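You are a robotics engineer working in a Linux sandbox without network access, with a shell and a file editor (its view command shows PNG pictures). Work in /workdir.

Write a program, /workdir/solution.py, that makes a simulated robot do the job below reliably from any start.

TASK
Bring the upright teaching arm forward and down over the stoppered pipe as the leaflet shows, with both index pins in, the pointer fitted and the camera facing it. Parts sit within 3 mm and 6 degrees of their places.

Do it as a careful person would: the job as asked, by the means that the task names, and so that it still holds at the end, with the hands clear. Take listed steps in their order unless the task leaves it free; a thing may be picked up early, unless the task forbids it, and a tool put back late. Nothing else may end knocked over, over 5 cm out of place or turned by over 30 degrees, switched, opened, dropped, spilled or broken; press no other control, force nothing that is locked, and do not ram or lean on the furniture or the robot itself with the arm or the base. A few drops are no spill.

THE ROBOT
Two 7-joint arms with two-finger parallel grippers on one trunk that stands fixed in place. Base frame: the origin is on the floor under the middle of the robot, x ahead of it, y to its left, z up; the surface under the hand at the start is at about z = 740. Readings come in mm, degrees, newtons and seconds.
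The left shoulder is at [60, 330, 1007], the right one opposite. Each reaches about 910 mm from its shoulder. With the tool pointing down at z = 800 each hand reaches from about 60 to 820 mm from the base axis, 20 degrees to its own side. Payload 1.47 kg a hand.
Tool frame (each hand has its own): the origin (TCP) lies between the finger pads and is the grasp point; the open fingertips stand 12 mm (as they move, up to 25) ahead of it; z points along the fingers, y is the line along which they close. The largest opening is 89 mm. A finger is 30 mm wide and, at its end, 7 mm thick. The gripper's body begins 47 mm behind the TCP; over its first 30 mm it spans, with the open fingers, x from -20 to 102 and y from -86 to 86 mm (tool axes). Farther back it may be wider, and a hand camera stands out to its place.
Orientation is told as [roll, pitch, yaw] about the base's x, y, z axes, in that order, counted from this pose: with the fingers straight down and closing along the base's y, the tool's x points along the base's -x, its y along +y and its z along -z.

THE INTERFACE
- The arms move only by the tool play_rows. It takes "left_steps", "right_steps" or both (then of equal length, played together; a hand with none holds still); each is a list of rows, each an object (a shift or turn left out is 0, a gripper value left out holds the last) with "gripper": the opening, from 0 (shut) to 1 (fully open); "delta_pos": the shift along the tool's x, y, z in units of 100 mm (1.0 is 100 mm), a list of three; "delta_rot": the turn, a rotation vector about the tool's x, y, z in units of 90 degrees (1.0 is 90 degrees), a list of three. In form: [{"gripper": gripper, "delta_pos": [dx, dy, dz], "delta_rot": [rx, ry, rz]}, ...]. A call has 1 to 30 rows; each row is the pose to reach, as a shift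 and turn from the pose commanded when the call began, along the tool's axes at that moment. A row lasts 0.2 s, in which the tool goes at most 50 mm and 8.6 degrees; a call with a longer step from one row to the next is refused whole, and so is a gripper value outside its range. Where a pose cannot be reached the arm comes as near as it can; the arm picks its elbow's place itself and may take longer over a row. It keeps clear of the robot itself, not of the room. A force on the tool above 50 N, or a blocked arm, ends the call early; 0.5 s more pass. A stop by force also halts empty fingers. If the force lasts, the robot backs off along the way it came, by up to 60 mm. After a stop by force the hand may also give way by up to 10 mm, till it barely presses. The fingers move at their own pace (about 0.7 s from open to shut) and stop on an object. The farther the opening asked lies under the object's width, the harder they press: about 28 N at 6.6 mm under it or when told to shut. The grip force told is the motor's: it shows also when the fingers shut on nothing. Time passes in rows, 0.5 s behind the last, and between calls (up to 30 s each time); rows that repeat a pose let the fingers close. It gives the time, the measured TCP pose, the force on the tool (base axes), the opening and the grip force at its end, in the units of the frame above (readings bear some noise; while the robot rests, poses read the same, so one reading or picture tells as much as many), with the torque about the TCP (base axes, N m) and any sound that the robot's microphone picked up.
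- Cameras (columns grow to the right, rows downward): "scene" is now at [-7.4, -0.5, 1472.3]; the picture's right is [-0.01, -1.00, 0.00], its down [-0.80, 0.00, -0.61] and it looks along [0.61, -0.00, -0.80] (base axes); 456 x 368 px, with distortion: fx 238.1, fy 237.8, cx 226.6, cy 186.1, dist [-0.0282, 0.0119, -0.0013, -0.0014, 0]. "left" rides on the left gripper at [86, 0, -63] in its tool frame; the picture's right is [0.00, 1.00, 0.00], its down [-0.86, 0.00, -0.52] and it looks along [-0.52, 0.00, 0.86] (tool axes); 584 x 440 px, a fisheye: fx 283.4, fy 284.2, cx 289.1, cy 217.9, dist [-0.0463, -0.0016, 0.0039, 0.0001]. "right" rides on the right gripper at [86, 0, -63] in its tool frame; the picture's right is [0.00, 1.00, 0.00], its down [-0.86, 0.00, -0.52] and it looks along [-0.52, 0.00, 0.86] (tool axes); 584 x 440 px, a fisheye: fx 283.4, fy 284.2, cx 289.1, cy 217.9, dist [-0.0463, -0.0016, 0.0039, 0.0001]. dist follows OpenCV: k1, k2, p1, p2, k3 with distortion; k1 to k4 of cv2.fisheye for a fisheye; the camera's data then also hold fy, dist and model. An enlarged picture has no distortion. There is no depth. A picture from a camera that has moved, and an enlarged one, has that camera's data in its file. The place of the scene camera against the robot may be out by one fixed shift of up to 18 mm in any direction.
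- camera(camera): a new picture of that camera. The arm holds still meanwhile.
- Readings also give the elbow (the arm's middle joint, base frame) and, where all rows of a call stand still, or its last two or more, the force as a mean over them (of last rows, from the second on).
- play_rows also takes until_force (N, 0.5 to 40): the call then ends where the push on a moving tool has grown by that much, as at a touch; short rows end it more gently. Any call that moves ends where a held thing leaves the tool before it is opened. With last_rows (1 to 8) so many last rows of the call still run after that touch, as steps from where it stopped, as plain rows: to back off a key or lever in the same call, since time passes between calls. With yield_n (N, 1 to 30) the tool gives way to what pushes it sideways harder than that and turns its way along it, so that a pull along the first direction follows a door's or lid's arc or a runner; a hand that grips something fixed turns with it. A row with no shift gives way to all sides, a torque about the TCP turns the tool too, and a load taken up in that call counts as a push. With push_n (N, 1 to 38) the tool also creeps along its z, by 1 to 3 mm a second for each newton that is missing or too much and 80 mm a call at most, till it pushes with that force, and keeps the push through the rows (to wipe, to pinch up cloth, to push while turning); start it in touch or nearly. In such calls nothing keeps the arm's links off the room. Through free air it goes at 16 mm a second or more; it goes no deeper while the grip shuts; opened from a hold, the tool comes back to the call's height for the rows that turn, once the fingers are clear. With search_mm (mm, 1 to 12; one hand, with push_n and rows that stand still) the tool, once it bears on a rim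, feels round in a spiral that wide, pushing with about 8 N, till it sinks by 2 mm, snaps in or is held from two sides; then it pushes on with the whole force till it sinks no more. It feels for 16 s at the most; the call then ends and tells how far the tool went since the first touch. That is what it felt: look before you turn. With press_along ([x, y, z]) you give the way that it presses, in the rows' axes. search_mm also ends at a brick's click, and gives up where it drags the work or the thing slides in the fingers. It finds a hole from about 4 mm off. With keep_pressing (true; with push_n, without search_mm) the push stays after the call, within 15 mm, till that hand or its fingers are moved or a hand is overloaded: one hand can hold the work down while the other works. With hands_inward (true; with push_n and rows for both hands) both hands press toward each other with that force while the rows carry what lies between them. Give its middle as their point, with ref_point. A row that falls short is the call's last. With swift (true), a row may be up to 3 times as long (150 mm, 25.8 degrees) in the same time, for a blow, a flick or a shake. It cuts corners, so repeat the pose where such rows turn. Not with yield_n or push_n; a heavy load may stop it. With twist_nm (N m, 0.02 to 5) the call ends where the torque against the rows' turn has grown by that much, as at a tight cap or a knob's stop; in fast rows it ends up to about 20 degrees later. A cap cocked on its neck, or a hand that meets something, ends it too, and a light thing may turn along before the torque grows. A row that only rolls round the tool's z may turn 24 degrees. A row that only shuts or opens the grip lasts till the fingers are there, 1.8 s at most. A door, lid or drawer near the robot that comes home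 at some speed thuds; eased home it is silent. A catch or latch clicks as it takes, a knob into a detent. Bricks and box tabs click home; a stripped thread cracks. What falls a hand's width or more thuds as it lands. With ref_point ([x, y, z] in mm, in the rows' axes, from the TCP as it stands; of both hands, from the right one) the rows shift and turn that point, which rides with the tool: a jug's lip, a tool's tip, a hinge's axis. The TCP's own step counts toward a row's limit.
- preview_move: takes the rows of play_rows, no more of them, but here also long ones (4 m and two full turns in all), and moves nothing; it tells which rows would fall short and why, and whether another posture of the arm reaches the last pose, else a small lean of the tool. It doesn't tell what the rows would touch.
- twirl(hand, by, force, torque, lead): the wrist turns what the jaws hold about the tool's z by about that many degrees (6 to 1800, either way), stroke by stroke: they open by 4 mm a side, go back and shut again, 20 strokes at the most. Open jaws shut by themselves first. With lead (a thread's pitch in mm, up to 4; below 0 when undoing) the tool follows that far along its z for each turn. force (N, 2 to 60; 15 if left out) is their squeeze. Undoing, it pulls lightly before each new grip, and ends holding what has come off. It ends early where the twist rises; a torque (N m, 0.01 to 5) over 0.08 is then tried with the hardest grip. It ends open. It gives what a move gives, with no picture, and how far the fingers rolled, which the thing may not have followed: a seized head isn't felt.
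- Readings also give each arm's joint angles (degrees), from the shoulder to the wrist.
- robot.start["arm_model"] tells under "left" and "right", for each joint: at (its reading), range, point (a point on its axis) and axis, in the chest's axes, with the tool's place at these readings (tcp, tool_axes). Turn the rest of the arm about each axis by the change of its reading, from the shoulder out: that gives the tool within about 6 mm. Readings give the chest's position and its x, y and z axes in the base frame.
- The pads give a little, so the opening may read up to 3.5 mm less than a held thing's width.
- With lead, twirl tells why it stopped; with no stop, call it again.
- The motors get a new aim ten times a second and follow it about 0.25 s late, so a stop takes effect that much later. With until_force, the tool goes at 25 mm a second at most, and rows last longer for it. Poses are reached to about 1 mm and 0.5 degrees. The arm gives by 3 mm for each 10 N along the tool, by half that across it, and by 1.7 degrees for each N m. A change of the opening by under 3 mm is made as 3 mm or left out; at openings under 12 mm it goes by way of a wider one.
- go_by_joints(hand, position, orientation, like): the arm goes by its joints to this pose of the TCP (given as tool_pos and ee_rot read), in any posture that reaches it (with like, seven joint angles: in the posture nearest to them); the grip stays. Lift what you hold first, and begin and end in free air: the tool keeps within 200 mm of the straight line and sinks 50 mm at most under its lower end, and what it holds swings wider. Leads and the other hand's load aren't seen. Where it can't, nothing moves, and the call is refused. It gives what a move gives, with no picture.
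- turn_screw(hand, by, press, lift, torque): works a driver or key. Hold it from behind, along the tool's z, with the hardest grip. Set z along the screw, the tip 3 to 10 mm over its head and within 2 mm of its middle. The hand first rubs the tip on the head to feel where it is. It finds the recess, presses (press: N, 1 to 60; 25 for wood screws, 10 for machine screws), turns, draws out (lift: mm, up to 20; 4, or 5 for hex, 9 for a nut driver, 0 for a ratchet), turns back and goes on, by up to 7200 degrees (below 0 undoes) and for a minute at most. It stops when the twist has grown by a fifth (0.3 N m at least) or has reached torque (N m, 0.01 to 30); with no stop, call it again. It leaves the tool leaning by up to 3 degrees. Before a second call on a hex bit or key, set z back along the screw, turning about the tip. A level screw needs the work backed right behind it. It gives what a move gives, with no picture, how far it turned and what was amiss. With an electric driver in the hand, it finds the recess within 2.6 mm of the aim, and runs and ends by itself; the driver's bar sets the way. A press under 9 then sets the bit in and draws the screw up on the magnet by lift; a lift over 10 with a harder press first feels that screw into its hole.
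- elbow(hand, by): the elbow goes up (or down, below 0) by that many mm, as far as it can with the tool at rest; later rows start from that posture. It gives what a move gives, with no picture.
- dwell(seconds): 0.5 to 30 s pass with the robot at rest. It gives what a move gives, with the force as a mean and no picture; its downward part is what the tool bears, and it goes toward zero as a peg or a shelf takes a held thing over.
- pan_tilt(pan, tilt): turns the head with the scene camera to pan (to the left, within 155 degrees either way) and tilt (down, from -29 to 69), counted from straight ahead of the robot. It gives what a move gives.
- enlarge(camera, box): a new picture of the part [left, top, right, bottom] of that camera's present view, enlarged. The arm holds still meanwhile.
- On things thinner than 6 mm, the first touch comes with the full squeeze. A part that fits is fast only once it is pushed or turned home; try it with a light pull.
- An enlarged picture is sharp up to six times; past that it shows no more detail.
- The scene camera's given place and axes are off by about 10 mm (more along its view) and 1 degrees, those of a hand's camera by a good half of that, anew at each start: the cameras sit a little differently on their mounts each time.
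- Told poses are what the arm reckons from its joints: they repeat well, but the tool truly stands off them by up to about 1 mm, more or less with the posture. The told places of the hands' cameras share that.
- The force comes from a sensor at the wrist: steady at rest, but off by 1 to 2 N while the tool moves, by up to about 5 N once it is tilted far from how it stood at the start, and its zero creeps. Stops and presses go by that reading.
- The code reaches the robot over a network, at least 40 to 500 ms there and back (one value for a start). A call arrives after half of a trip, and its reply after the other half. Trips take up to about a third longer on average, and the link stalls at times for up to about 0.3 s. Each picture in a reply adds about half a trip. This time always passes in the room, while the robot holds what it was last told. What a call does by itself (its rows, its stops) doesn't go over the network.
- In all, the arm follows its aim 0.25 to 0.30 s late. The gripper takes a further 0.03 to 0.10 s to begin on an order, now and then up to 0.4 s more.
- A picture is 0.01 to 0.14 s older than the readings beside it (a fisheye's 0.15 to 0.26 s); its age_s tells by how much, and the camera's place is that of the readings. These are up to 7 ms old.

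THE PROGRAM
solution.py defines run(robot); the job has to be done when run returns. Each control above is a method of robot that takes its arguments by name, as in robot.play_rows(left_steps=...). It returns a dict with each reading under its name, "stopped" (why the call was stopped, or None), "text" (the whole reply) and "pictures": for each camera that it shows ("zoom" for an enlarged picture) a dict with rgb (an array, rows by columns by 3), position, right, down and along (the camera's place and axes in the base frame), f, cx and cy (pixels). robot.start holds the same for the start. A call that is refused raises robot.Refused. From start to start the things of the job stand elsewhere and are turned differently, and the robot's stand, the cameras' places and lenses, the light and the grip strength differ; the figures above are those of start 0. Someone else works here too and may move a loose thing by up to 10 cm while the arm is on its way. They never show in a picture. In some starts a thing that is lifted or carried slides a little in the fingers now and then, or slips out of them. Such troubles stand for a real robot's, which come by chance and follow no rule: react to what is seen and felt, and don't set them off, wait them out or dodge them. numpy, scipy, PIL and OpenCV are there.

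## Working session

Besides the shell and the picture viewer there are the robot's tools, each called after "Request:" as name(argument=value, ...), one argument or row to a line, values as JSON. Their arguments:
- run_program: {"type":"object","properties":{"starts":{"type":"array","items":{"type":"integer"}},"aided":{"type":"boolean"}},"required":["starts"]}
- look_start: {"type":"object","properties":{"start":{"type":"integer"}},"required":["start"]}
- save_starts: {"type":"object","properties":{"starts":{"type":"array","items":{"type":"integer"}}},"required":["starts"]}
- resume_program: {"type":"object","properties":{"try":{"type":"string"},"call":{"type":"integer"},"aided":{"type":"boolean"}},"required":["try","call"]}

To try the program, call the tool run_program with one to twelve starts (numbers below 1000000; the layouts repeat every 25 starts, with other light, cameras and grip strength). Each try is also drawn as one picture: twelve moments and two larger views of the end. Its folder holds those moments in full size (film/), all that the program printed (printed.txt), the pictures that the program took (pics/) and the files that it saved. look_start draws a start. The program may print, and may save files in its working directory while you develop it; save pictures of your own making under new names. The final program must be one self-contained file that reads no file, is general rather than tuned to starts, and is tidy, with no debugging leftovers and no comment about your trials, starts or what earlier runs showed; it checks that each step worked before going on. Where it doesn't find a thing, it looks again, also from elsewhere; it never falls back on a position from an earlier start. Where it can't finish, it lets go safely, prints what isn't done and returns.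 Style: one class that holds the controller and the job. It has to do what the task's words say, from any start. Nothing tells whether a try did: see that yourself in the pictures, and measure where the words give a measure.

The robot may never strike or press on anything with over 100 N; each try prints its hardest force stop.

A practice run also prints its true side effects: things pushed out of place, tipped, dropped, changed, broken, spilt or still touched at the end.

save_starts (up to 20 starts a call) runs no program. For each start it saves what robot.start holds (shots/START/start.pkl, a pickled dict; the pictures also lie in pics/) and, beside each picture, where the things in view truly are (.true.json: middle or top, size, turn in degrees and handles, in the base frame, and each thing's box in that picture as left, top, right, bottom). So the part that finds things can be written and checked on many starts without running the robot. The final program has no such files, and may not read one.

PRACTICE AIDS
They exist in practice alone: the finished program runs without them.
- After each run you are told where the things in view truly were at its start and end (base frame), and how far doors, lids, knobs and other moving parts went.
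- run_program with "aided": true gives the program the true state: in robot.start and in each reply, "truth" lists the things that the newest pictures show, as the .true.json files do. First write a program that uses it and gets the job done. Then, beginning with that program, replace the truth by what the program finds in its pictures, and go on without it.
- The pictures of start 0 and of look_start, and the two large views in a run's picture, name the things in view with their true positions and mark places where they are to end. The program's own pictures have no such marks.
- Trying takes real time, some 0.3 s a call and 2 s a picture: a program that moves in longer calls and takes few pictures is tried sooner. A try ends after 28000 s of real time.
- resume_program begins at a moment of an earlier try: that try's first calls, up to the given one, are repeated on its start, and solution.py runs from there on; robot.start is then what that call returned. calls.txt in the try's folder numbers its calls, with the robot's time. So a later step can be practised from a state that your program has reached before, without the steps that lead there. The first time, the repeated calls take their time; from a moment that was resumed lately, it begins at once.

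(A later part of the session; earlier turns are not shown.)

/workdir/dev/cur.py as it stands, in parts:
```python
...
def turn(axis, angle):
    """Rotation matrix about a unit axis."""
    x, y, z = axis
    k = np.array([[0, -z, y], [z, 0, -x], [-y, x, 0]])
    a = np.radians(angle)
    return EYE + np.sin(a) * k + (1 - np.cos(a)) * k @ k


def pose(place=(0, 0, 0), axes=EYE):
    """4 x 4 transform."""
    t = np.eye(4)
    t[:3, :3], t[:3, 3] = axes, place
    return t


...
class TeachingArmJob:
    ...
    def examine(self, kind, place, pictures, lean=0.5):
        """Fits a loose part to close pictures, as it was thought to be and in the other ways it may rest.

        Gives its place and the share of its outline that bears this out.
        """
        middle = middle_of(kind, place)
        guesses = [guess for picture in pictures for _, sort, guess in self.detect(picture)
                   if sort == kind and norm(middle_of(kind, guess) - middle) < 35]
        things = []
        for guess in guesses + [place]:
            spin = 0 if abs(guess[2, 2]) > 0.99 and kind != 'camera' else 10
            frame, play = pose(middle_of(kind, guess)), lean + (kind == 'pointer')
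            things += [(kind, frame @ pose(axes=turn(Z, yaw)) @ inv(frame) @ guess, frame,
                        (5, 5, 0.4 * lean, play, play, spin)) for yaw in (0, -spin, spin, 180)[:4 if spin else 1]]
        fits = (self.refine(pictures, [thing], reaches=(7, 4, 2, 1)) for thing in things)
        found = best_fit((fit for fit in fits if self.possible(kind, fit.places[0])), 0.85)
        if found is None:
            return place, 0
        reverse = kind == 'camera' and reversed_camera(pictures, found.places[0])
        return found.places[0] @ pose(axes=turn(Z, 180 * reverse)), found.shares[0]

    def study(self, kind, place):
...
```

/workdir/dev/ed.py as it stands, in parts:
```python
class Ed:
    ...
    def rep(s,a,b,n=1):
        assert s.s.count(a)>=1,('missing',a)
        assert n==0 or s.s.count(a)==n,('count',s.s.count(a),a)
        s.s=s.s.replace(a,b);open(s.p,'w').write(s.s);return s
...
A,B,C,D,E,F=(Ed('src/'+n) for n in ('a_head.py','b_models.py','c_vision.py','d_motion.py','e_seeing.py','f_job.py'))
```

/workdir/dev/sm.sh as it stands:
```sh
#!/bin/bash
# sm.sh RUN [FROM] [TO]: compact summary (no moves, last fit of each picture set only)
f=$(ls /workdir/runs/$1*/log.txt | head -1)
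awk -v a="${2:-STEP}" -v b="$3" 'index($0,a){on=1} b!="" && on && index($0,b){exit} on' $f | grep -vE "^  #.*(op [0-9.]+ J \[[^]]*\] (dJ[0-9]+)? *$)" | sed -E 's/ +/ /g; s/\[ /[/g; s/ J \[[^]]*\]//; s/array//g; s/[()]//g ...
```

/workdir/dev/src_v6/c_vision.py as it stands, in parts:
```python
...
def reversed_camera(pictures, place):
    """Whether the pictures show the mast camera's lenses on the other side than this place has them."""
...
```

Request:
run_program(
  starts=[200,201,202,203,204,205],
  aided=true,
)

```text
start 200: the program ran to its end; ended at 732 s after 400 calls; force stops 0; side effects: none; picture: runs/041_start200/film.png
truly, at the start (base frame, mm): index pin middle [465.0, 4.0, 748.0], turned -79.0 degrees; index pin middle [504.0, -114.0, 748.0], turned -91.0 degrees; practice pipe middle [535.0, 235.0, 758.0], turned 150.0 degrees; pipe stopper middle [761.0, 150.0, 748.0], turned -145.0 degrees; mast camera middle [401.0, -145.0, 752.0], turned -157.0 degrees; teach pointer middle [659.0, -262.0, 797.0], turned -83.0 degrees; teaching wrist middle [627.0, 110.0, 1039.0], turned to -0.0 degrees (shut -10.0, open 95.0); teaching forearm middle [657.0, 110.0, 973.0], turned to -0.0 degrees (shut -10.0, open 95.0); teaching upper arm middle [628.0, 110.0, 896.0], turned to -0.0 degrees (shut -10.0, open 55.0); tool holder middle [692.0, -258.0, 754.0], turned -83.0 degrees
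truly, at the end (base frame, mm): index pin middle [601.0, 90.0, 845.0], turned -90.0 degrees; index pin middle [634.0, 10.0, 895.0], turned -91.0 degrees; practice pipe middle [623.0, -54.0, 770.0], turned -42.0 degrees; pipe stopper middle [623.0, -54.0, 788.0], turned -147.0 degrees; mast camera middle [668.0, -104.0, 787.0], turned -90.0 degrees; teach pointer middle [623.0, -55.0, 853.0], turned -79.0 degrees
truly, parts that move: teaching wrist turns from -10 (shut) to 95 (open) degrees: -0 at the start, -0 to 70.1 on the way, 70 at the end; teaching forearm turns from -10 (shut) to 95 (open) degrees: -0 at the start, -0 to 69.8 on the way, 69.8 at the end; teaching upper arm turns from -10 (shut) to 55 (open) degrees: -0 at the start, -0 to 40.3 on the way, 40.3 at the end
Trying again: the pipe slipped out of the fingers.
The pipe is not in its seat as it should be.
The teaching arm is set up.
real 344s, robot 732s, 400 calls

start 201: the program ran to its end; ended at 546 s after 334 calls; force stops 0; side effects: none; picture: runs/041_start201/film.png
truly, at the start (base frame, mm): index pin middle [474.0, 78.0, 748.0], turned -52.0 degrees; index pin middle [462.0, -7.0, 748.0], turned -89.0 degrees; practice pipe middle [462.0, 190.0, 758.0], turned 160.0 degrees; pipe stopper middle [663.0, 286.0, 748.0], turned 131.0 degrees; mast camera middle [604.0, -164.0, 752.0], turned 142.0 degrees; teach pointer middle [439.0, -132.0, 797.0], turned -125.0 degrees; teaching wrist middle [627.0, 160.0, 1039.0], turned to -0.0 degrees (shut -10.0, open 95.0); tool holder middle [466.0, -151.0, 754.0], turned -125.0 degrees; teaching forearm middle [657.0, 160.0, 973.0], turned to -0.0 degrees (shut -10.0, open 95.0); teaching upper arm middle [628.0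, 160.0, 896.0], turned to -0.0 degrees (shut -10.0, open 55.0)
truly, at the end (base frame, mm): index pin middle [601.0, 140.0, 845.0], turned -90.0 degrees; index pin middle [634.0, 60.0, 895.0], turned -90.0 degrees; practice pipe middle [623.0, -5.0, 770.0], turned 176.0 degrees; pipe stopper middle [623.0, -5.0, 788.0], turned 140.0 degrees; mast camera middle [668.0, -54.0, 787.0], turned -90.0 degrees; teach pointer middle [623.0, -6.0, 853.0], turned -126.0 degrees; yellow hose plug middle [468.0, -509.0, 747.0], turned 90.0 degrees
truly, parts that move: teaching wrist turns from -10 (shut) to 95 (open) degrees: -0 at the start, -0 to 70.6 on the way, 70.6 at the end; teaching forearm turns from -10 (shut) to 95 (open) degrees: -0 at the start, -0 to 69.5 on the way, 69.5 at the end; teaching upper arm turns from -10 (shut) to 55 (open) degrees: -0 at the start, -0.1 to 40.4 on the way, 40.4 at the end
The fingers missed the camera.
The teaching arm is set up.
real 266s, robot 546s, 334 calls

start 202: the program ran to its end; ended at 515 s after 326 calls; force stops 0; side effects: none; picture: runs/041_start202/film.png
truly, at the start (base frame, mm): index pin middle [469.0, -14.0, 748.0], turned -63.0 degrees; index pin middle [485.0, -78.0, 748.0], turned -65.0 degrees; practice pipe middle [654.0, 251.0, 758.0], turned -10.0 degrees; pipe stopper middle [619.0, 191.0, 748.0], turned -141.0 degrees; mast camera middle [466.0, -147.0, 752.0], turned -15.0 degrees; teach pointer middle [607.0, -319.0, 797.0], turned -70.0 degrees; teaching wrist middle [627.0, 60.0, 1039.0], turned to -0.0 degrees (shut -10.0, open 95.0); teaching forearm middle [657.0, 60.0, 973.0], turned to -0.0 degrees (shut -10.0, open 95.0); teaching upper arm middle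 [628.0, 60.0, 896.0], turned to -0.0 degrees (shut -10.0, open 55.0); tool holder middle [639.0, -307.0, 754.0], turned -70.0 degrees
truly, at the end (base frame, mm): index pin middle [601.0, 40.0, 845.0], turned -90.0 degrees; index pin middle [634.0, -40.0, 895.0], turned -91.0 degrees; practice pipe middle [623.0, -106.0, 770.0], turned -41.0 degrees; pipe stopper middle [623.0, -105.0, 788.0], turned -170.0 degrees; mast camera middle [668.0, -155.0, 787.0], turned -90.0 degrees; teach pointer middle [623.0, -105.0, 853.0], turned -71.0 degrees
truly, parts that move: teaching wrist turns from -10 (shut) to 95 (open) degrees: -0 at the start, -0.1 to 69.8 on the way, 69.8 at the end; teaching forearm turns from -10 (shut) to 95 (open) degrees: -0 at the start, -0 to 69.8 on the way, 69.8 at the end; teaching upper arm turns from -10 (shut) to 55 (open) degrees: -0 at the start, -0 to 40.5 on the way, 40.5 at the end
The teaching arm is set up.
real 253s, robot 515s, 326 calls

start 203: the program ran to its end; ended at 517 s after 308 calls; force stops 0; side effects: none; picture: runs/041_start203/film.png
truly, at the start (base frame, mm): index pin middle [459.0, 42.0, 748.0], turned -119.0 degrees; index pin middle [475.0, -83.0, 748.0], turned -70.0 degrees; practice pipe middle [370.0, 104.0, 758.0], turned 161.0 degrees; pipe stopper middle [594.0, 295.0, 748.0], turned 26.0 degrees; mast camera middle [409.0, -151.0, 775.0], turned -79.0 degrees; teach pointer middle [514.0, -317.0, 797.0], turned -65.0 degrees; teaching wrist middle [627.0, 60.0, 1039.0], turned to -0.0 degrees (shut -10.0, open 95.0); teaching forearm middle [657.0, 60.0, 973.0], turned to -0.0 degrees (shut -10.0, open 95.0); teaching upper arm middle [628.0, 60.0, 896.0],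 turned to -0.0 degrees (shut -10.0, open 55.0); tool holder middle [545.0, -303.0, 754.0], turned -65.0 degrees
truly, at the end (base frame, mm): index pin middle [600.0, 40.0, 845.0], turned -90.0 degrees; index pin middle [634.0, -39.0, 895.0], turned -91.0 degrees; practice pipe middle [623.0, -105.0, 770.0], turned 177.0 degrees; pipe stopper middle [623.0, -105.0, 788.0], turned -64.0 degrees; mast camera middle [668.0, -154.0, 787.0], turned -90.0 degrees; teach pointer middle [623.0, -105.0, 853.0], turned -64.0 degrees
truly, parts that move: teaching wrist turns from -10 (shut) to 95 (open) degrees: -0 at the start, -0 to 70.3 on the way, 70.2 at the end; teaching forearm turns from -10 (shut) to 95 (open) degrees: -0 at the start, -0 to 69.9 on the way, 69.9 at the end; teaching upper arm turns from -10 (shut) to 55 (open) degrees: -0 at the start, -0 to 40.2 on the way, 40.2 at the end
The teaching arm is set up.
real 260s, robot 517s, 308 calls

start 204: the program ran to its end; ended at 663 s after 416 calls; force stops 0; side effects: none; picture: runs/041_start204/film.png
truly, at the start (base frame, mm): index pin middle [470.0, 94.0, 748.0], turned -104.0 degrees; index pin middle [498.0, 149.0, 748.0], turned -75.0 degrees; practice pipe middle [743.0, 239.0, 758.0], turned 9.0 degrees; pipe stopper middle [521.0, 260.0, 748.0], turned -2.0 degrees; mast camera middle [678.0, -209.0, 752.0], turned -3.0 degrees; teach pointer middle [530.0, -140.0, 797.0], turned -115.0 degrees; teaching wrist middle [627.0, 160.0, 1039.0], turned to -0.0 degrees (shut -10.0, open 95.0); teaching forearm middle [657.0, 160.0, 973.0], turned to -0.0 degrees (shut -10.0, open 95.0); teaching upper arm middle [628.0, 160.0, 896.0], turned to -0.0 degrees (shut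 -10.0, open 55.0); tool holder middle [560.0, -154.0, 754.0], turned -115.0 degrees
truly, at the end (base frame, mm): index pin middle [634.0, 60.0, 895.0], turned -90.0 degrees; index pin middle [601.0, 140.0, 845.0], turned -90.0 degrees; practice pipe middle [623.0, -5.0, 770.0], turned 73.0 degrees; pipe stopper middle [624.0, -4.0, 788.0], turned 0.0 degrees; mast camera middle [668.0, -54.0, 787.0], turned -90.0 degrees; teach pointer middle [623.0, -6.0, 853.0], turned -117.0 degrees; yellow hose plug middle [468.0, -509.0, 747.0], turned 90.0 degrees
truly, parts that move: teaching wrist turns from -10 (shut) to 95 (open) degrees: -0 at the start, -0 to 70.3 on the way, 70.3 at the end; teaching forearm turns from -10 (shut) to 95 (open) degrees: -0 at the start, -0 to 70.1 on the way, 69.8 at the end; teaching upper arm turns from -10 (shut) to 55 (open) degrees: -0 at the start, -0 to 40.4 on the way, 40.4 at the end
Trying again: the pipe slipped out of the fingers.
The fingers missed the stopper.
Trying again: the camera slipped out of the fingers.
The teaching arm is set up.
real 347s, robot 663s, 416 calls

start 205: the program ran to its end; ended at 467 s after 306 calls; force stops 0; side effects: none; picture: runs/041_start205/film.png
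truly, at the start (base frame, mm): index pin middle [445.0, 13.0, 748.0], turned -92.0 degrees; index pin middle [455.0, -54.0, 748.0], turned -91.0 degrees; practice pipe middle [535.0, 158.0, 758.0], turned 53.0 degrees; pipe stopper middle [508.0, 74.0, 748.0], turned 24.0 degrees; mast camera middle [485.0, -162.0, 775.0], turned -76.0 degrees; teach pointer middle [663.0, -220.0, 797.0], turned -83.0 degrees; teaching wrist middle [627.0, 60.0, 1039.0], turned to -0.0 degrees (shut -10.0, open 95.0); teaching forearm middle [657.0, 60.0, 973.0], turned to -0.0 degrees (shut -10.0, open 95.0); teaching upper arm middle [628.0, 60.0, 896.0], turned to -0.0 degrees (shut -10.0, open 55.0)
truly, at the end (base frame, mm): index pin middle [601.0, 40.0, 845.0], turned -90.0 degrees; index pin middle [634.0, -39.0, 895.0], turned -90.0 degrees; practice pipe middle [623.0, -105.0, 770.0], turned 20.0 degrees; pipe stopper middle [623.0, -106.0, 788.0], turned 10.0 degrees; mast camera middle [668.0, -154.0, 787.0], turned -89.0 degrees; teach pointer middle [623.0, -105.0, 853.0], turned -79.0 degrees
truly, parts that move: teaching wrist turns from -10 (shut) to 95 (open) degrees: -0 at the start, -0 to 70 on the way, 69.9 at the end; teaching forearm turns from -10 (shut) to 95 (open) degrees: -0 at the start, -0 to 70.3 on the way, 70.3 at the end; teaching upper arm turns from -10 (shut) to 55 (open) degrees: -0 at the start, -0 to 40.2 on the way, 40.2 at the end
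The teaching arm is set up.
real 240s, robot 467s, 306 calls
```

```bash
cd /workdir && dev/sm.sh 041_start201 "STEP install camera" "" 200 | head -24; echo ----; dev/sm.sh 041_start204 "STEP install pipe" "STEP swing" 200 | head -60
```

```text
STEP install camera call 264
 pick camera 'right' [0.5 0.9 0 ] -20 0 0 0 0 np.float6470 1.2s
 fit69 examine [267] ['camera' [0.2 0.7 -0.1 0.2 -0.1 -7.4]] share [46.2 0 0 0 0 ]
 examine camera share 0.82 pics [267] [604.3 -164.2 751 ] tilt 90 [-0.8 0.6] TRUE [[604 -164 752] 142 90]
>>> The fingers missed the camera.
 study camera [584.6 -148.8 751.1]
 fit73 examine [277 282 287] ['camera' [-1.7 -0.1 1.1 -12.9 10.2 -0.7]] share [18.1 0 0 0 0 ]
 examine camera share 0.03 pics [277 282 287] [598.8 -165.8 753.5] tilt 85 [-0.7 0.7] TRUE [[562 -131 752] 141 90]
 survey [276 281 286] cam0.67[543 -116 751]/90 TRUE [[623 -6 853] -126 0]
 pick camera 'right' [0.7 0.7 0 ] -20 -12 0 0 0 np.float6458 1.9s
 fit93 examine [290] ['camera' [-1.5 0.3 -0.1 -0.1 0  6.7]] share [44.6 0 0 0 0 ]
 examine camera share 0.79 pics [290] [561.5 -131.1 751.1] tilt 90 [-0.8 0.6] TRUE [[562 -131 752] 141 90]
 fit95 sight [301] ['camera' [-1.2 0.2 0.5 0.1 0.2 0.2]] share [88.5 0 0 0 0 ]
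 #303 t494 pl r 14 {uf2.5} [397.1 26.1 791 ] [2 70 -43] F [-1.3 0.5 0.2] op 48 TOUCH13
 put down camera [383.2 39.5 800.2] tilt 0
 pick camera 'right' [0.7 0.7 0 ] 0 0 0 0 0 np.float6470 0.5s
 fit103 examine [311] ['camera' [0.4 0  0  0.1 -0.1 0 ]] share [44.1 0 0 0 0 ]
 examine camera share 0.60 pics [311] [384.5 39.3 775.1] tilt 0 [0 0] TRUE [[385 39 775] 135 0]
 fit106 sight [321] ['camera' [0.1 0.1 0.1 0.2 -0.7 0.1]] kit [-0.1 -0.4 -0.2] [40.2 69.6 70.4] share [95.7 85.6 0 0 50 ]
 fit108 sight [323] ['camera' [0  0  0  0  0  0.1]] kit [-0.1 0 -0.2] [40.2 69.6 70.4] share [96.4 85.5 0 0 0 ]
 fit109 inspect [330] ['camera' [-0.5 0.4 -2.2 -1.1 -0.3 0.1]] kit [-0.3 0 -0.1] [40.3 69.8 70.5] share [81.8 86.9 0 0 50 ]
 inspect camera [-0.5 1.3 -2.3] [-0.3 1.1] TRUE [[668 -54 787] -90 0] [40.4 69.5 70.6]
>>> The teaching arm is set up.
----
STEP install pipe call 59
 pick pipe 'left' [1 0 0] 0 0 0 0 0 np.float6454 5.5s
 fit0 examine [62] ['pipe' [-0.3 2  0  -0.4 0  0 ]] share [88.1 0 0 0 0 ]
 examine pipe share 0.88 pics [62] [743.1 239.7 758.1] tilt 0 [0 0] TRUE [[743 239 758] 9 0]
 #71 t109 go l 0 [466.1 291 878.6] [-1 -1 -87] F [-0.2 -5.5 -1.8] op 0 dJ24 stopped left hand: the held thing left the tool; the commanded pose is now the measured one heard: thud
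>>> Trying again: the pipe slipped out of the fingers.
 survey [75] pin0.75[456 97 748]/90 poi0.73[531 -140 838]/0 cam0.66[703 -208 751]/90 pin0.77[485 145 748]/90 sto0.77[520 260 753]/0 pip0.74[523 356 758]/0 TRUE [[526 358 755] 109 90]
 pick pipe 'left' [0 1 0] 0 0 0 0 0 np.float6454 1.1s
 fit6 examine [80] ['pipe' [0.7 3  0  0  0  0 ]] share [20.8 0 0 0 0 ]
 examine pipe share 0.62 pics [80] [526.3 358.2 756 ] tilt 90 [1 0.3] TRUE [[526 358 755] 109 90]
 pick pipe 'left' [0.3 -1  0 ] -40 8 0 0 0 np.float6437.99999991872058 1.9s
 fit10 examine [84] ['pipe' [-6.9 -2.7 0  0  0  2.2]] share [28.8 0 0 0 0 ]
 examine pipe share 0.29 pics [84] [519.4 355.5 756 ] tilt 90 [-0.9 -0.3] TRUE [[526 358 755] 109 90]
 study pipe [526.3 358.2 756 ]
 fit29 examine [89 94 99] ['pipe' [0.1 -0.1 -0.7 0.5 -1  0.5]] share [65.5 0 0 0 0 ]
 examine pipe share 0.68 pics [89 94 99] [526.4 358.1 755.3] tilt 89 [0.9 0.3] TRUE [[526 358 755] 109 90]
 survey [88 93 98] pin0.75[456 97 748]/90 poi0.73[531 -140 838]/0 cam0.66[703 -208 751]/90 pin0.77[485 145 748]/90 sto0.81[520 261 753]/0 pip0.71[525 357 756]/90 TRUE [[526 358 755] 109 90]
 pick pipe 'left' [0.3 -0.9 0 ] -40 8 0 0 0 np.float6437.99550902124711 1.7s
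 fit33 examine [103] ['pipe' [-0.9 -0.5 0  0  0.1 0 ]] share [50.4 0 0 0 0 ]
 examine pipe share 0.50 pics [103] [525.3 357.6 755.4] tilt 89 [-0.9 -0.3] TRUE [[526 358 755] 109 90]
 fit78 sight [114] ['pipe' [0.1 -0.1 4.5 -0.1 13.4 -0.2]] kit [0 0.6 0 ] [0 0 0] share [21.5 97.7 0 0 0 ]
 fit124 sight [116] ['pipe' [0  0.2 0.5 -0.3 0.3 -0.2]] kit [0.2 0.5 0 ] [0 0 0] share [54.4 96.1 0 0 0 ]
 #119 t198 pl l 9 {uf4} [611.4 -7.4 799.8] [-1 38 -167] F [0.9 0.2 0.1] op 31.5 TOUCH6
 #120 t210 pl l 4 {'push_n': 6} [616.1 -6.6 794.7] [0 39 -166] F [0.8 0.1 0.8] op 31.5 stopped in row 4 left hand: it sank and bears again or is held from two sides; the commanded pose is now the meas
 fit126 inspect [124] ['pipe' [0.2 0.1 1.1 -0.2 0.2 0 ]] kit [0 0.6 -0.1] [0 0 0] share [62.9 93.6 0 0 0 ]
 inspect pipe [0.3 -0.4 1.9] [0.2 0.1] TRUE [[623 -5 770] 74 0] [0 0 0]
 fit127 inspect [129] ['pipe' [0  0.4 -1.6 -0.2 0.4 0 ]] kit [-0.2 0.4 0.1] [0 0 0] share [86.3 93.3 0 0 0 ]
 inspect pipe [0.6 -0.3 0.2] [0.6 0.4] TRUE [[623 -5 770] 74 0] [0 0 0]
 fit129 sight [134] ['pipe' [0.6 -0.8 0  0.7 -1.9 0.1]] kit [0.2 0.5 0 ] [0 0 0] share [83.3 93.9 0 0 0 ]
 fit131 sight [136] ['pipe' [0.1 0.3 0.2 -0.7 0.7 -0.1]] kit [0.3 0.5 0.2] [0 0 0] share [84.3 92.9 0 0 0 ]
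 fit132 inspect [143] ['pipe' [0  0.9 0.4 -0.6 0.6 0 ]] kit [0.2 0.7 0.5] [0 0 0] share [83.1 93.1 0 0 0 ]
 inspect pipe [0  0.4 0.3] [0.6 0.6] TRUE [[623 -4 770] 74 0] [0 0 0]
STEP install stopper call 143
 pick stopper 'left' [0.3 -1  0 ] 0 0 0 0 0 np.float6453.95614511214637 2.9s
 fit133 examine [148] ['stopper' [-0.5 -0.2 0  0  0  0 ]] share [92.8 0 0 0 0 ]
 examine stopper share 0.93 pics [148] [520.8 260.4 748.6] tilt 0 [0 0] TRUE [[521 260 748] -2 0]
>>> The fingers missed the stopper.
 study stopper [520.8 260.4 752.6]
 fit134 examine [159 165 171] ['stopper' [0 0 0 0 0 0]] share [0 0 0 0 0]
 examine stopper share 0.00 pics [159 165 171] [520.8 260.4 748.6] tilt 0 [0 0] TRUE [[491 307 748] 0 0]
 survey [158 164 170] poi0.73[531 -140 838]/0 cam0.66[703 -208 751]/90 sto0.80[491 306 753]/0 pin0.79[485 145 748]/90 pin0.76[457 98 748]/90 TRUE [[623 -4 770] 74 0]
 pick stopper 'left' [0.3 1  0 ] 0 0 0 0 0 np.float6453.956145112146366 1.1s
 fit135 examine [176] ['stopper' [0.6 -0.1 0  0  0  0 ]] share [93.8 0 0 0 0 ]
 examine stopper share 0.94 pics [176] [491.2 306.8 748.6] tilt 0 [0 0] TRUE [[491 307 748] 0 0]
 fit136 sight [187] ['stopper' [-1.3 -0.9 2.1 0.1 -5.3 0 ]] ['pipe' [-0.7 0.9 0  0  0  0 ]] kit [0.3 0.2 -0.1] [0 0 0] share [89.4 91.8 98.3 0 0 0 ]
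 fit138 sight [189] ['stopper' [0  -0.1 0.1 -0.1 -0.3 -0.1]] ['pipe' [-0.9 1.1 0  0  0  0 ]] kit [0 0.5 0.1] [0 0 0] share [93 91.7 97.5 0 0 0 ]
 #192 t320 pl l 8 {uf4} [623.5 -5.2 821.2] [0 5 -15] F [0.2 -0.4 0.7] op 31.5 TOUCH8
 #193 t324 pl l 4 {'push_n': 6} [626.7 -4.6 815.1] [0 5 -15] F [0.1 -0.6 1 ] op 31.5 stopped in row 4 left hand: it sank and bears again or is held from two sides; the commanded pose is now the measur
 fit139 inspect [197] ['stopper' [0.7 1.1 0.5 -0.5 0.5 0 ]] kit [0.4 0.4 0.4] [0 0 0] share [94.8 98 0 0 0 ]
 inspect stopper [0.4 0.8 -0.7] [0.5 0.5] TRUE [[624 -4 788] 0 0] [0 0 0]
```

```bash
cd /workdir && dev/sm.sh 041_start200 "STEP install pipe" "STEP install stopper" 200 | head -40; echo ----; dev/sm.sh 041_start204 "STEP install camera" "" 200 | head -40
```

```text
STEP install pipe call 56
 pick pipe 'left' [1 0 0] 0 0 0 0 0 np.float6454 3.9s
 fit0 examine [59] ['pipe' [-0.2 2.4 0  -0.4 0  0 ]] share [85.2 0 0 0 0 ]
 examine pipe share 0.85 pics [59] [535 235.6 758.6] tilt 0 [0 0] TRUE [[535 235 758] 150 0]
 fit45 sight [69] ['pipe' [3.5 -1.9 0.8 -1  -10.6 0.6]] kit [0 -0.5 0.1] [0 0 0] share [39.8 90.1 0 0 0 ]
 #70 t125 pl l 3 [624.2 -55.7 821.7] [0 -1 -75] F [0 0 0.2] op 0 stopped in row 1 left hand: the held thing left the tool; the commanded pose is now the measured one 
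>>> Trying again: the pipe slipped out of the fingers.
 fit47 inspect [71] ['pipe' [0  0  -0.9 0.1 -0.5 0 ]] kit [0.3 -0.3 0.4] [0 0 0] share [21.9 91.2 0 0 0 ]
 fit49 inspect [76] ['pipe' [0.1 0  1  -0.2 0  0 ]] kit [0 0.1 -0.4] [0 0 0] share [12 79.9 0 0 0 ]
 fit51 inspect [79] ['pipe' [0.2 0.3 2.7 -1  0.5 0 ]] kit [0 -0.4 0.1] [0 0 0] share [14.8 88.5 0 0 0 ]
>>> The pipe is not in its seat as it should be.
 inspect pipe None TRUE [[619 -98 767] -90 90] [0 0 0]
 survey [82] poi0.77[660 -261 838]/0 sto0.74[760 150 753]/0 pin0.72[450 1 749]/90 cam0.53[379 -153 751]/90 pin0.76[490 -114 749]/90 pip0.59[615 -98 771]/0 TRUE [[619 -98 767] -90 90]
 pick pipe 'left' [0 1 0] 0 0 0 0 0 np.float6454 1.2s
 fit53 examine [85] ['pipe' [3.7 0  -0.1 0  0.3 0.2]] share [85.2 0 0 0 0 ]
 examine pipe share 0.85 pics [85] [618.7 -98.7 768.4] tilt 90 [1 0] TRUE [[619 -98 767] -90 90]
 pick pipe 'left' [0 1 0] 0 0 0 0 0 np.float6453.99999972811291 3.8s
 fit56 examine [88] ['pipe' [3.7 0  0  0  0.3 10.1]] share [86 0 0 0 0]
 examine pipe share 0.86 pics [88] [618.9 -98.8 768.4] tilt 90 [1 0] TRUE [[619 -98 767] -90 90]
 fit58 sight [98] ['pipe' [0.2 1.1 0.5 0  0.6 0 ]] share [87 0 0 0 0]
 #100 t180 pl l 14 {uf2.5} [383.2 155.1 773.3] [0 -1 90] F [0.2 0.5 0.4] op 31.6 TOUCH12
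 put down pipe [382.8 149.6 756.5] tilt 90
 pick pipe 'left' [-1 0 0] 60 0 0 0 0 np.float6453.99978646795912 1.8s
 fit67 examine [108] ['pipe' [1.1 0  0  0.2 0  0 ]] share [63.8 0 0 0 0 ]
 examine pipe share 0.64 pics [108] [383.8 149.5 756.5] tilt 90 [0 -1] TRUE [[383 150 755] 0 90]
 pick pipe 'left' [-1 0 0] -40 8 0 0 0 np.float6437.999999840847785 1.0s
 fit75 examine [114] ['pipe' [-1.3 -0.9 -0.1 -0.2 0  0.1]] share [60.7 0 0 0 0 ]
 examine pipe share 0.61 pics [114] [382.5 148.7 756.4] tilt 90 [0 1] TRUE [[383 150 755] 0 90]
 pick pipe 'left' [-1 0 0] 60 0 0 0 0 np.float6453.99999501175319 1.8s
 fit84 examine [120] ['pipe' [1.4 1  0  0.1 0  -0.2]] share [65 0 0 0 0]
 examine pipe share 0.65 pics [120] [383.9 149.6 756.5] tilt 90 [0 -1] TRUE [[383 150 755] 0 90]
 pick pipe 'left' [-1 0 0] -40 8 0 0 0 np.float6437.99999886720321 0.9s
 fit92 examine [126] ['pipe' [-1.3 -1.6 -0.1 -0.1 0  0.5]] share [60.7 0 0 0 0 ]
 examine pipe share 0.61 pics [126] [382.6 148.1 756.4] tilt 90 [0 1] TRUE [[383 150 755] 0 90]
 pick pipe 'left' [-1 0 0] 60 0 0 0 0 np.float6453.99999439218686 1.8s
 fit101 examine [132] ['pipe' [1.4 1.5 0  0.2 0  -0.3]] share [62.4 0 0 0 0 ]
 examine pipe share 0.65 pics [132] [384 149.5 756.4] tilt 90 [0 1] TRUE [[383 150 755] 0 90]
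 fit103 sight [143] ['pipe' [-0.6 -0.2 0.2 0.1 0.5 0 ]] kit [0.1 0.3 -0.1] [0 0 0] share [88.5 95.1 0 0 0 ]
 fit105 sight [145] ['pipe' [-0.3 0  0.2 -0.2 -0.1 0.1]] kit [0.3 0.5 -0.3] [0 0 0] share [91.5 96.6 0 0 0 ]
 #148 t267 pl l 9 {uf4} [608.5 -58.5 787.7] [0 -30 15] F [-0.2 0.3 0.4] op 32 TOUCH9
----
STEP install camera call 353
 pick camera 'right' [0 1 0] 0 0 0 0 0 np.float6470 1.2s
 fit208 examine [358] ['camera' [-0.7 -2.4 -0.1 0  0.2 -3.2]] share [55.2 0 0 0 0 ]
 examine camera share 0.80 pics [358] [677.6 -209.2 751 ] tilt 90 [1 -0.1] TRUE [[678 -209 752] -3 90]
 #366 t581 go r 0 [435.3 -33.3 805.6] [0 0 -72] F [-0.6 -1 1.1] op 0 dJ24 stopped right hand: the held thing left the tool; the commanded pose is now the measured one 
>>> Trying again: the camera slipped out of the fingers.
 survey [369] cam0.64[448 -31 751]/90 TRUE [[438 -7 752] -63 90]
 pick camera 'right' [0.9 0.5 0 ] 40 0 0 0 0 np.float6470 1.0s
 fit232 examine [372] ['camera' [0.8 0.6 0  -0.1 0  -3 ]] share [47.8 0 0 0 0 ]
 examine camera share 0.76 pics [372] [437.1 -8 750.8] tilt 90 [0.5 -0.9] TRUE [[438 -7 752] -63 90]
 fit234 sight [383] ['camera' [-0.8 0.6 1.4 0  0.1 -0.3]] share [90 0 0 0 0]
 #385 t611 pl r 14 {uf2.5} [373.8 16.7 805.8] [0 -50 -60] F [0.3 -0.3 0.3] op 47.9 TOUCH11
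 put down camera [383 -0.2 800 ] tilt 0
 pick camera 'right' [-0.9 -0.5 0 ] 0 0 0 0 0 np.float6470 0.4s
 fit242 examine [394] ['camera' [-1.4 0.9 0  0.2 -0.2 -0.3]] share [37.6 0 0 0 0 ]
 examine camera share 0.56 pics [394] [381.3 1.5 775 ] tilt 0 [0 0] TRUE [[382 3 775] -60 0]
 fit244 sight [403] ['camera' [-0.7 0.3 1.7 0.4 1  0.5]] kit [-0.3 -0.2 0.1] [40.4 69.9 70.3] share [94.7 84.2 0 0 37.5]
 fit246 sight [405] ['camera' [-0.4 0  0.4 0  -0.8 0.1]] kit [-1 -0.2 0.2] [40.4 69.9 70.3] share [94.5 85.8 0 0 0 ]
 fit247 inspect [412] ['camera' [-0.1 0.4 -2.7 -1.2 0  0 ]] kit [-0.1 0.1 0.3] [40.2 70 70.5] share [82.5 87.4 0 0 68.4]
 inspect camera [0  1.3 -2.2] [0  1.2] TRUE [[668 -54 787] -90 0] [40.4 69.8 70.3]
>>> The teaching arm is set up.
```

```bash
cd /workdir && python3 - <<'X'
exec(open('dev/ed.py').read())
F.rep("""        reverse = kind == 'camera' and reversed_camera(pictures, found.places[0])
        return found.places[0] @ pose(axes=turn(Z, 180 * reverse)), found.shares[0]
""", """        seen = found.places[0]
        if kind == 'camera' and reversed_camera(pictures, seen):
            seen = seen @ pose(axes=turn(Z, 180))
        if kind == 'pipe' and seen[:3, 2] @ place[:3, 2] < -0.5:  # its two ends are alike
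            seen = seen @ pose((0, 0, 36), turn(X, 180))
        return seen, found.shares[0]
""")
X
cat dev/ed.py; cat src/c_vision.py; ./build.sh dev
```

```text
class Ed:
    def __init__(s,p):s.p='/workdir/'+p;s.s=open(s.p).read()
    def rep(s,a,b,n=1):
        assert s.s.count(a)>=1,('missing',a)
        assert n==0 or s.s.count(a)==n,('count',s.s.count(a),a)
        s.s=s.s.replace(a,b);open(s.p,'w').write(s.s);return s
    def between(s,a,b,new):
        i=s.s.index(a);j=s.s.index(b,i+1) if b else len(s.s);s.s=s.s[:i]+new+s.s[j:];open(s.p,'w').write(s.s);return s
A,B,C,D,E,F=(Ed('src/'+n) for n in ('a_head.py','b_models.py','c_vision.py','d_motion.py','e_seeing.py','f_job.py'))
# ---------------------------------------------------------------------------------- pictures

# How the logarithms of red, green and blue step up at the edge of a shape of each colour.
TINTS = {'dark': (0, -1, 0), 'yellow': (1, 0, -1), 'red': (1, -1, 0), 'warm': (1, -1, 0),
         'lime': (0, 1, -1), 'blue': (-1, 0, 1), 'cyan': (-1, 1, 0)}

# The kit's pose, its angles and some things' places, as fitted to pictures; then, for each thing,
# for the kit's base and for its links, the share of its outline that lies on edges.
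Fit = namedtuple('Fit', 'kit angles places shares')


def best_fit(fits, enough):
    """The first fit in which the first thing has a share that is enough, or else the best one."""
    best = None
    for fit in fits:
        if best is None or fit.shares[0] > best.shares[0]:
            best = fit
        if best.shares[0] > enough:
            break
    return best


def told_pose(shot):
    return pose(shot['position'], np.transpose([shot['right'], shot['down'], shot['along']]))


def project(picture, points, eye=None):
    """Pixels of points in the base frame."""
    eye = picture['eye'] if eye is None else eye
    x, y, z = ((np.atleast_2d(points) - eye[:3, 3]) @ eye[:3, :3]).T
    if picture.get('model') == 'fisheye':
        off = np.hypot(x, y) + 1e-9
        angle = np.minimum(np.arctan2(off, z), 1.5)
        scale = angle * np.polyval([*picture['dist'][::-1], 1], angle ** 2) / off
    else:
        scale = 1 / np.maximum(z, 1e-3)
    return np.c_[picture['f'] * x * scale + picture['cx'],
                 picture.get('fy', picture['f']) * y * scale + picture['cy']]


def on_level(picture, pixels, height):
    """Where the rays of these pixels meet a level; far away if they don't."""
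    flat = (np.atleast_2d(pixels) - (picture['cx'], picture['cy'])) / (
        picture['f'], picture.get('fy', picture['f']))
    rays = np.c_[flat, np.ones(len(flat))]
    if picture.get('model') == 'fisheye':
        angle = off = norm(flat, axis=1) + 1e-9
        for _ in range(6):
            angle = off / np.polyval([*picture['dist'][::-1], 1], angle ** 2)
        rays = np.c_[flat * (np.sin(angle) / off)[:, None], np.cos(angle)]
    rays = rays @ picture['eye'][:3, :3].T
    origin = picture['eye'][:3, 3]
    return origin + rays * (abs(origin[2] - height) / np.maximum(-rays[:, 2:], 1e-3))


def in_view(picture, pixels):
    rows, columns = picture['rgb'].shape[:2]
    inside = within(pixels, ((4, 4), (columns - 5, rows - 5)))
    if picture.get('model') == 'fisheye':
        inside &= norm(pixels - (picture['cx'], picture['cy']), axis=1) < 0.92 * picture['f']
    return inside


def colour_masks(picture):
    """Which pixels have the colours of the parts and of the bench's mat."""
    if 'masks' not in picture:
        soft = cv2.GaussianBlur(picture['soft'], (0, 0), 0.5 if 'model' in picture else 1.5)
        red, green, blue = np.log(soft + 10).transpose(2, 0, 1)
        warm, sunny = red - green, green - blue
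        masks = dict(yellow=(sunny > 0.75) & (warm > 0.05), lime=(sunny > 0.6) & (warm < -0.08),
                     red=(warm > 0.6) & (sunny < 0.6), blue=(sunny < -0.17) & (warm < -0.12),
                     cyan=(warm < -0.3) & (abs(sunny + 0.03) < 0.14))
        plain = ~np.any(list(masks.values()), axis=0)
        masks['mat'] = plain & (sunny - warm > 0.17) & (warm < 0)
        level = np.median(green[masks['mat']]) if masks['mat'].mean() > 0.02 else 4.6
        dim = level - green
        masks['dark'] = plain & (dim > 0.15) & (sunny - warm < 0.1 + 0.15 * dim) | masks['cyan']
        picture['masks'] = masks
    return picture['masks']


def blobs(mask):
    """Centre, area and pixels of each larger patch of a mask."""
    count, labels, stats, centres = cv2.connectedComponentsWithStats(mask.astype(np.uint8))
    return [(centres[k], stats[k, 4], labels == k) for k in range(1, count) if stats[k, 4] >= 15]


def likeness(picture, shapes, place, patch, valid):
    """How well a part at this place covers a patch of colour: 1 at best."""
    pixels = [project(picture, corners) for corners, _ in moved(place, shapes)]
    rows, columns = patch.shape
    left, top = np.clip(np.vstack(pixels).min(0) - 6, 0, (columns - 1, rows - 1)).astype(int)
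    right, bottom = np.clip(np.vstack(pixels).max(0) + 7, 1, (columns, rows)).astype(int)
    window = np.s_[top:bottom, left:right]
    label = np.zeros(patch[window].shape, np.uint8)
    facing = (picture['eye'][:3, 3] - place[:3, 3]) @ place[:3, 1] > 20
    for index, (corners, (_, colour)) in enumerate(zip(pixels, shapes)):
        if index < 2 or colour == 'cyan' and facing:
            hull = cv2.convexHull(np.clip((corners - (left, top)) * 8, -2e4, 2e4).astype(np.int32))
            cv2.fillConvexPoly(label, hull, {'plain': 1, 'cyan': 3}.get(colour, 2), shift=3)
    masks, seen = colour_masks(picture), valid[window]
    body, steel, lenses = label >= 2, (label == 1) & seen, (label == 3) & seen
    shared = np.count_nonzero(body & patch[window])
    score = shared / (np.count_nonzero(body & seen) + 0.5 * np.count_nonzero(body & ~seen)
                      + np.count_nonzero(patch) - shared)
    slack = 0.02 * np.count_nonzero(body) + 1
    bare = np.count_nonzero(steel & masks['mat'][window])
    score *= 1 - 0.4 * (bare + 0.3 * slack) / (np.count_nonzero(steel) + slack)
    cyan = masks['cyan'][window] & patch[window]
    return score * (1 - 0.3 * np.count_nonzero(cyan ^ lenses) / (np.count_nonzero(cyan | lenses) + slack))


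def refuted(pictures, bodies, kind, place):
    """Whether most pictures with a clear view of a part's place show none of its colour there."""
    points, votes = middle_of(kind, place) + box((-5, 0, 5), (-5, 0, 5), (-3, 3)), 0
    for picture in pictures:
        pixels = project(picture, points)
        if in_view(picture, pixels).all() and not any(
                hidden(picture['eye'][:3, 3], points, body, 3).any() for body in bodies + picture['fingers']):
            columns, rows = pixels.round().astype(int).T
            votes += 1 if colour_masks(picture)[PARTS[kind]['colour']][rows, columns].mean() > 0.15 else -1.5
    return votes < 0


def reversed_camera(pictures, place):
    """Whether the pictures show the mast camera's lenses on the other side than this place has them."""
    votes = 0
    for picture in pictures:
        facing = unit(picture['eye'][:3, 3] - middle_of('camera', place)) @ place[:3, 1]
        side, levels = np.sign(facing), []
        for xs, y in (((-15, -13, -11, 11, 13, 15), 12.8), ((-3, 0, 3), 11)):  # on the lenses, and between
            pixels = project(picture, apply(place, box(xs, (y * side,), (58, 60, 62))))
            if abs(facing) > 0.15 and in_view(picture, pixels).all():
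                columns, rows = pixels.round().astype(int).T
                levels.append(np.log(np.median(picture['soft'][rows, columns], 0) + 12) @ (-1, 2, 0))
        if len(levels) == 2:
            votes += facing * np.sign(levels[0] - levels[1] - 0.35)
    return votes < 0


def outline(picture, eye, shapes, bodies):
    """Marks along the visible outlines of shapes, each as a blend of two of their corners."""
    origin, marks, offset = eye[:3, 3], [], 0
    for index, (corners, colour) in enumerate(shapes):
        rays = corners - origin
        ahead = unit(rays.mean(0))
        if colour and (rays @ ahead).min() > 5:
            right = unit(np.cross(eye[:3, 1], ahead))
            flat = np.c_[rays @ right, rays @ np.cross(ahead, right)] / (rays @ ahead)[:, None]
            first = cv2.convexHull((flat * 1000).astype(np.float32), returnPoints=False).ravel()
            second = np.roll(first, -1)
            run = np.r_[0, np.cumsum(norm(flat[second] - flat[first], axis=1))] * picture['f']
            along = np.arange(3.5, run[-1], max(7, run[-1] / 200))
            side = np.searchsorted(run, along) - 1
            marks.append(np.c_[first[side] + offset, second[side] + offset, np.full(len(side), index),
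                               (along - run[side]) / (run[side + 1] - run[side])])
        offset += len(corners)
    marks = np.vstack(marks + [np.zeros((0, 4))])
    (first, second, shape), blend = marks[:, :3].astype(int).T, marks[:, 3:]
    corners = np.vstack([corners for corners, _ in shapes])
    edge = corners[second] - corners[first]
    points = corners[first] + blend * edge
    pixels = project(picture, points, eye)
    tangent = project(picture, points + 1e-3 * edge, eye) - pixels
    keep = in_view(picture, pixels)
    for index, body in enumerate(bodies + picture['fingers']):
        test = keep & (shape != index)
        if body and test.any():
            keep[test] = ~hidden(origin, points[test], body)
    found = dict(first=first, second=second, blend=blend, shape=shape, pixel=pixels,
                 normal=tangent[:, ::-1] * (1, -1) / (norm(tangent, axis=1)[:, None] + 1e-12),
                 size=norm(points - origin, axis=1) / picture['f'])
    return {key: values[keep] for key, values in found.items()}


def find_edges(picture, marks, shapes, reach):
    """For each mark, the pixel of the best edge within reach across it, and whether there is one."""
    limit = np.maximum(reach / marks['size'], 1.5)[:, None]
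    half = int(limit.max() * 2 + 8)
    steps = np.arange(-half, half + 1) / 2
    normal, profile = marks['normal'], 0
    for aside in (-1.5, 0, 1.5):
        start = marks['pixel'] + aside * normal[:, ::-1] * (1, -1)
        at = (start[:, None] + steps[:, None] * normal[:, None]).astype(np.float32)
        profile = profile + cv2.remap(picture['soft'], at, None, cv2.INTER_LINEAR,
                                      borderMode=cv2.BORDER_REPLICATE) / 3
    rise, steps = np.log((profile[:, :-6] + 12) / (profile[:, 6:] + 12)), steps[3:-3]
    tints = np.array([TINTS.get(shapes[index][1], (0, 0, 0)) for index in marks['shape']])
    contrast = np.where(tints.any(1)[:, None], np.einsum('nsc,nc->ns', rise, tints), abs(rise).max(2))
    peaks = (contrast >= np.roll(contrast, 1, 1)) & (contrast >= np.roll(contrast, -1, 1))
    merit = np.where(peaks & (abs(steps) <= limit), contrast * np.exp(-0.7 * (steps / limit) ** 2), -1)
    best = np.arange(len(merit)), merit.argmax(1)
    change = (profile[:, :-6] - profile[:, 6:])[best]
    slope = np.maximum(np.einsum('nsc,nc->ns', profile[:, 2:-4] - profile[:, 4:-2], change), 0)
    shift = steps[best[1]]
    for _ in range(3):
        weight = (slope ** 2 + 1e-6) * np.exp(-(steps - shift[:, None]) ** 2 / 8)
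        shift = weight @ steps / weight.sum(1)
    return marks['pixel'] + shift[:, None] * normal, (merit[best] > 0) & (contrast[best] > 0.13)


def fit_outlines(pictures, build, spread, reaches, eye_of=lambda x, picture: picture['eye'], x=None):
    """Finds the x, expected within spread of zero, for which build(x) lies on the pictures' edges.

    Gives x and, for each shape, how many of its marks lie on an edge and how many it has.
    """
    spread = np.array(spread, float)
    free = np.flatnonzero(spread)
    x = np.zeros(len(spread)) if x is None else x.copy()
    hits = shape = np.zeros(0, int)
    shapes = build(x)
    for reach in reaches:
        shapes = build(x)
        bodies = [solid(corners) for corners, _ in shapes]
        views = [(picture, outline(picture, eye_of(x, picture), shapes, bodies)) for picture in pictures]
        views = [(picture, marks) for picture, marks in views if len(marks['size'])]
        if not views:
            return x, np.zeros(len(shapes)), np.zeros(len(shapes))
        for picture, marks in views:
            marks['edge'], marks['found'] = find_edges(picture, marks, shapes, reach)

        def misses(x):
            corners, out = np.vstack([corners for corners, _ in build(x)]), []
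            for picture, m in views:
                points = corners[m['first']] * (1 - m['blend']) + corners[m['second']] * m['blend']
                off = project(picture, points, eye_of(x, picture)) - m['edge']
                out.append((off * m['normal']).sum(1) * m['size'])
            return np.concatenate(out)

        found, size, shape = (np.concatenate([marks[key] for _, marks in views])
                              for key in ('found', 'size', 'shape'))
        miss, step = misses(x), np.zeros(len(free))
        slopes = np.array([(misses(x + probe) - miss) / 0.01 for probe in np.eye(len(x))[free] * 0.01]).T
        for _ in range(12):
            outlying = (miss + slopes @ step) / np.maximum(max(reach / 4, 0.3), size / 2)
            weight = found / (1 + outlying ** 2) ** 2 / np.maximum(size, 0.15) ** 2 / 5
            step = -np.linalg.solve(slopes.T @ (weight[:, None] * slopes) + np.diag(spread[free] ** -2),
                                    slopes.T @ (weight * miss) + x[free] / spread[free] ** 2)
        x[free] += step
        hits = found & (abs(miss + slopes @ step) < np.maximum(0.5, 0.8 * size))
    return x, np.bincount(shape, hits, len(shapes)), np.bincount(shape, minlength=len(shapes))
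```

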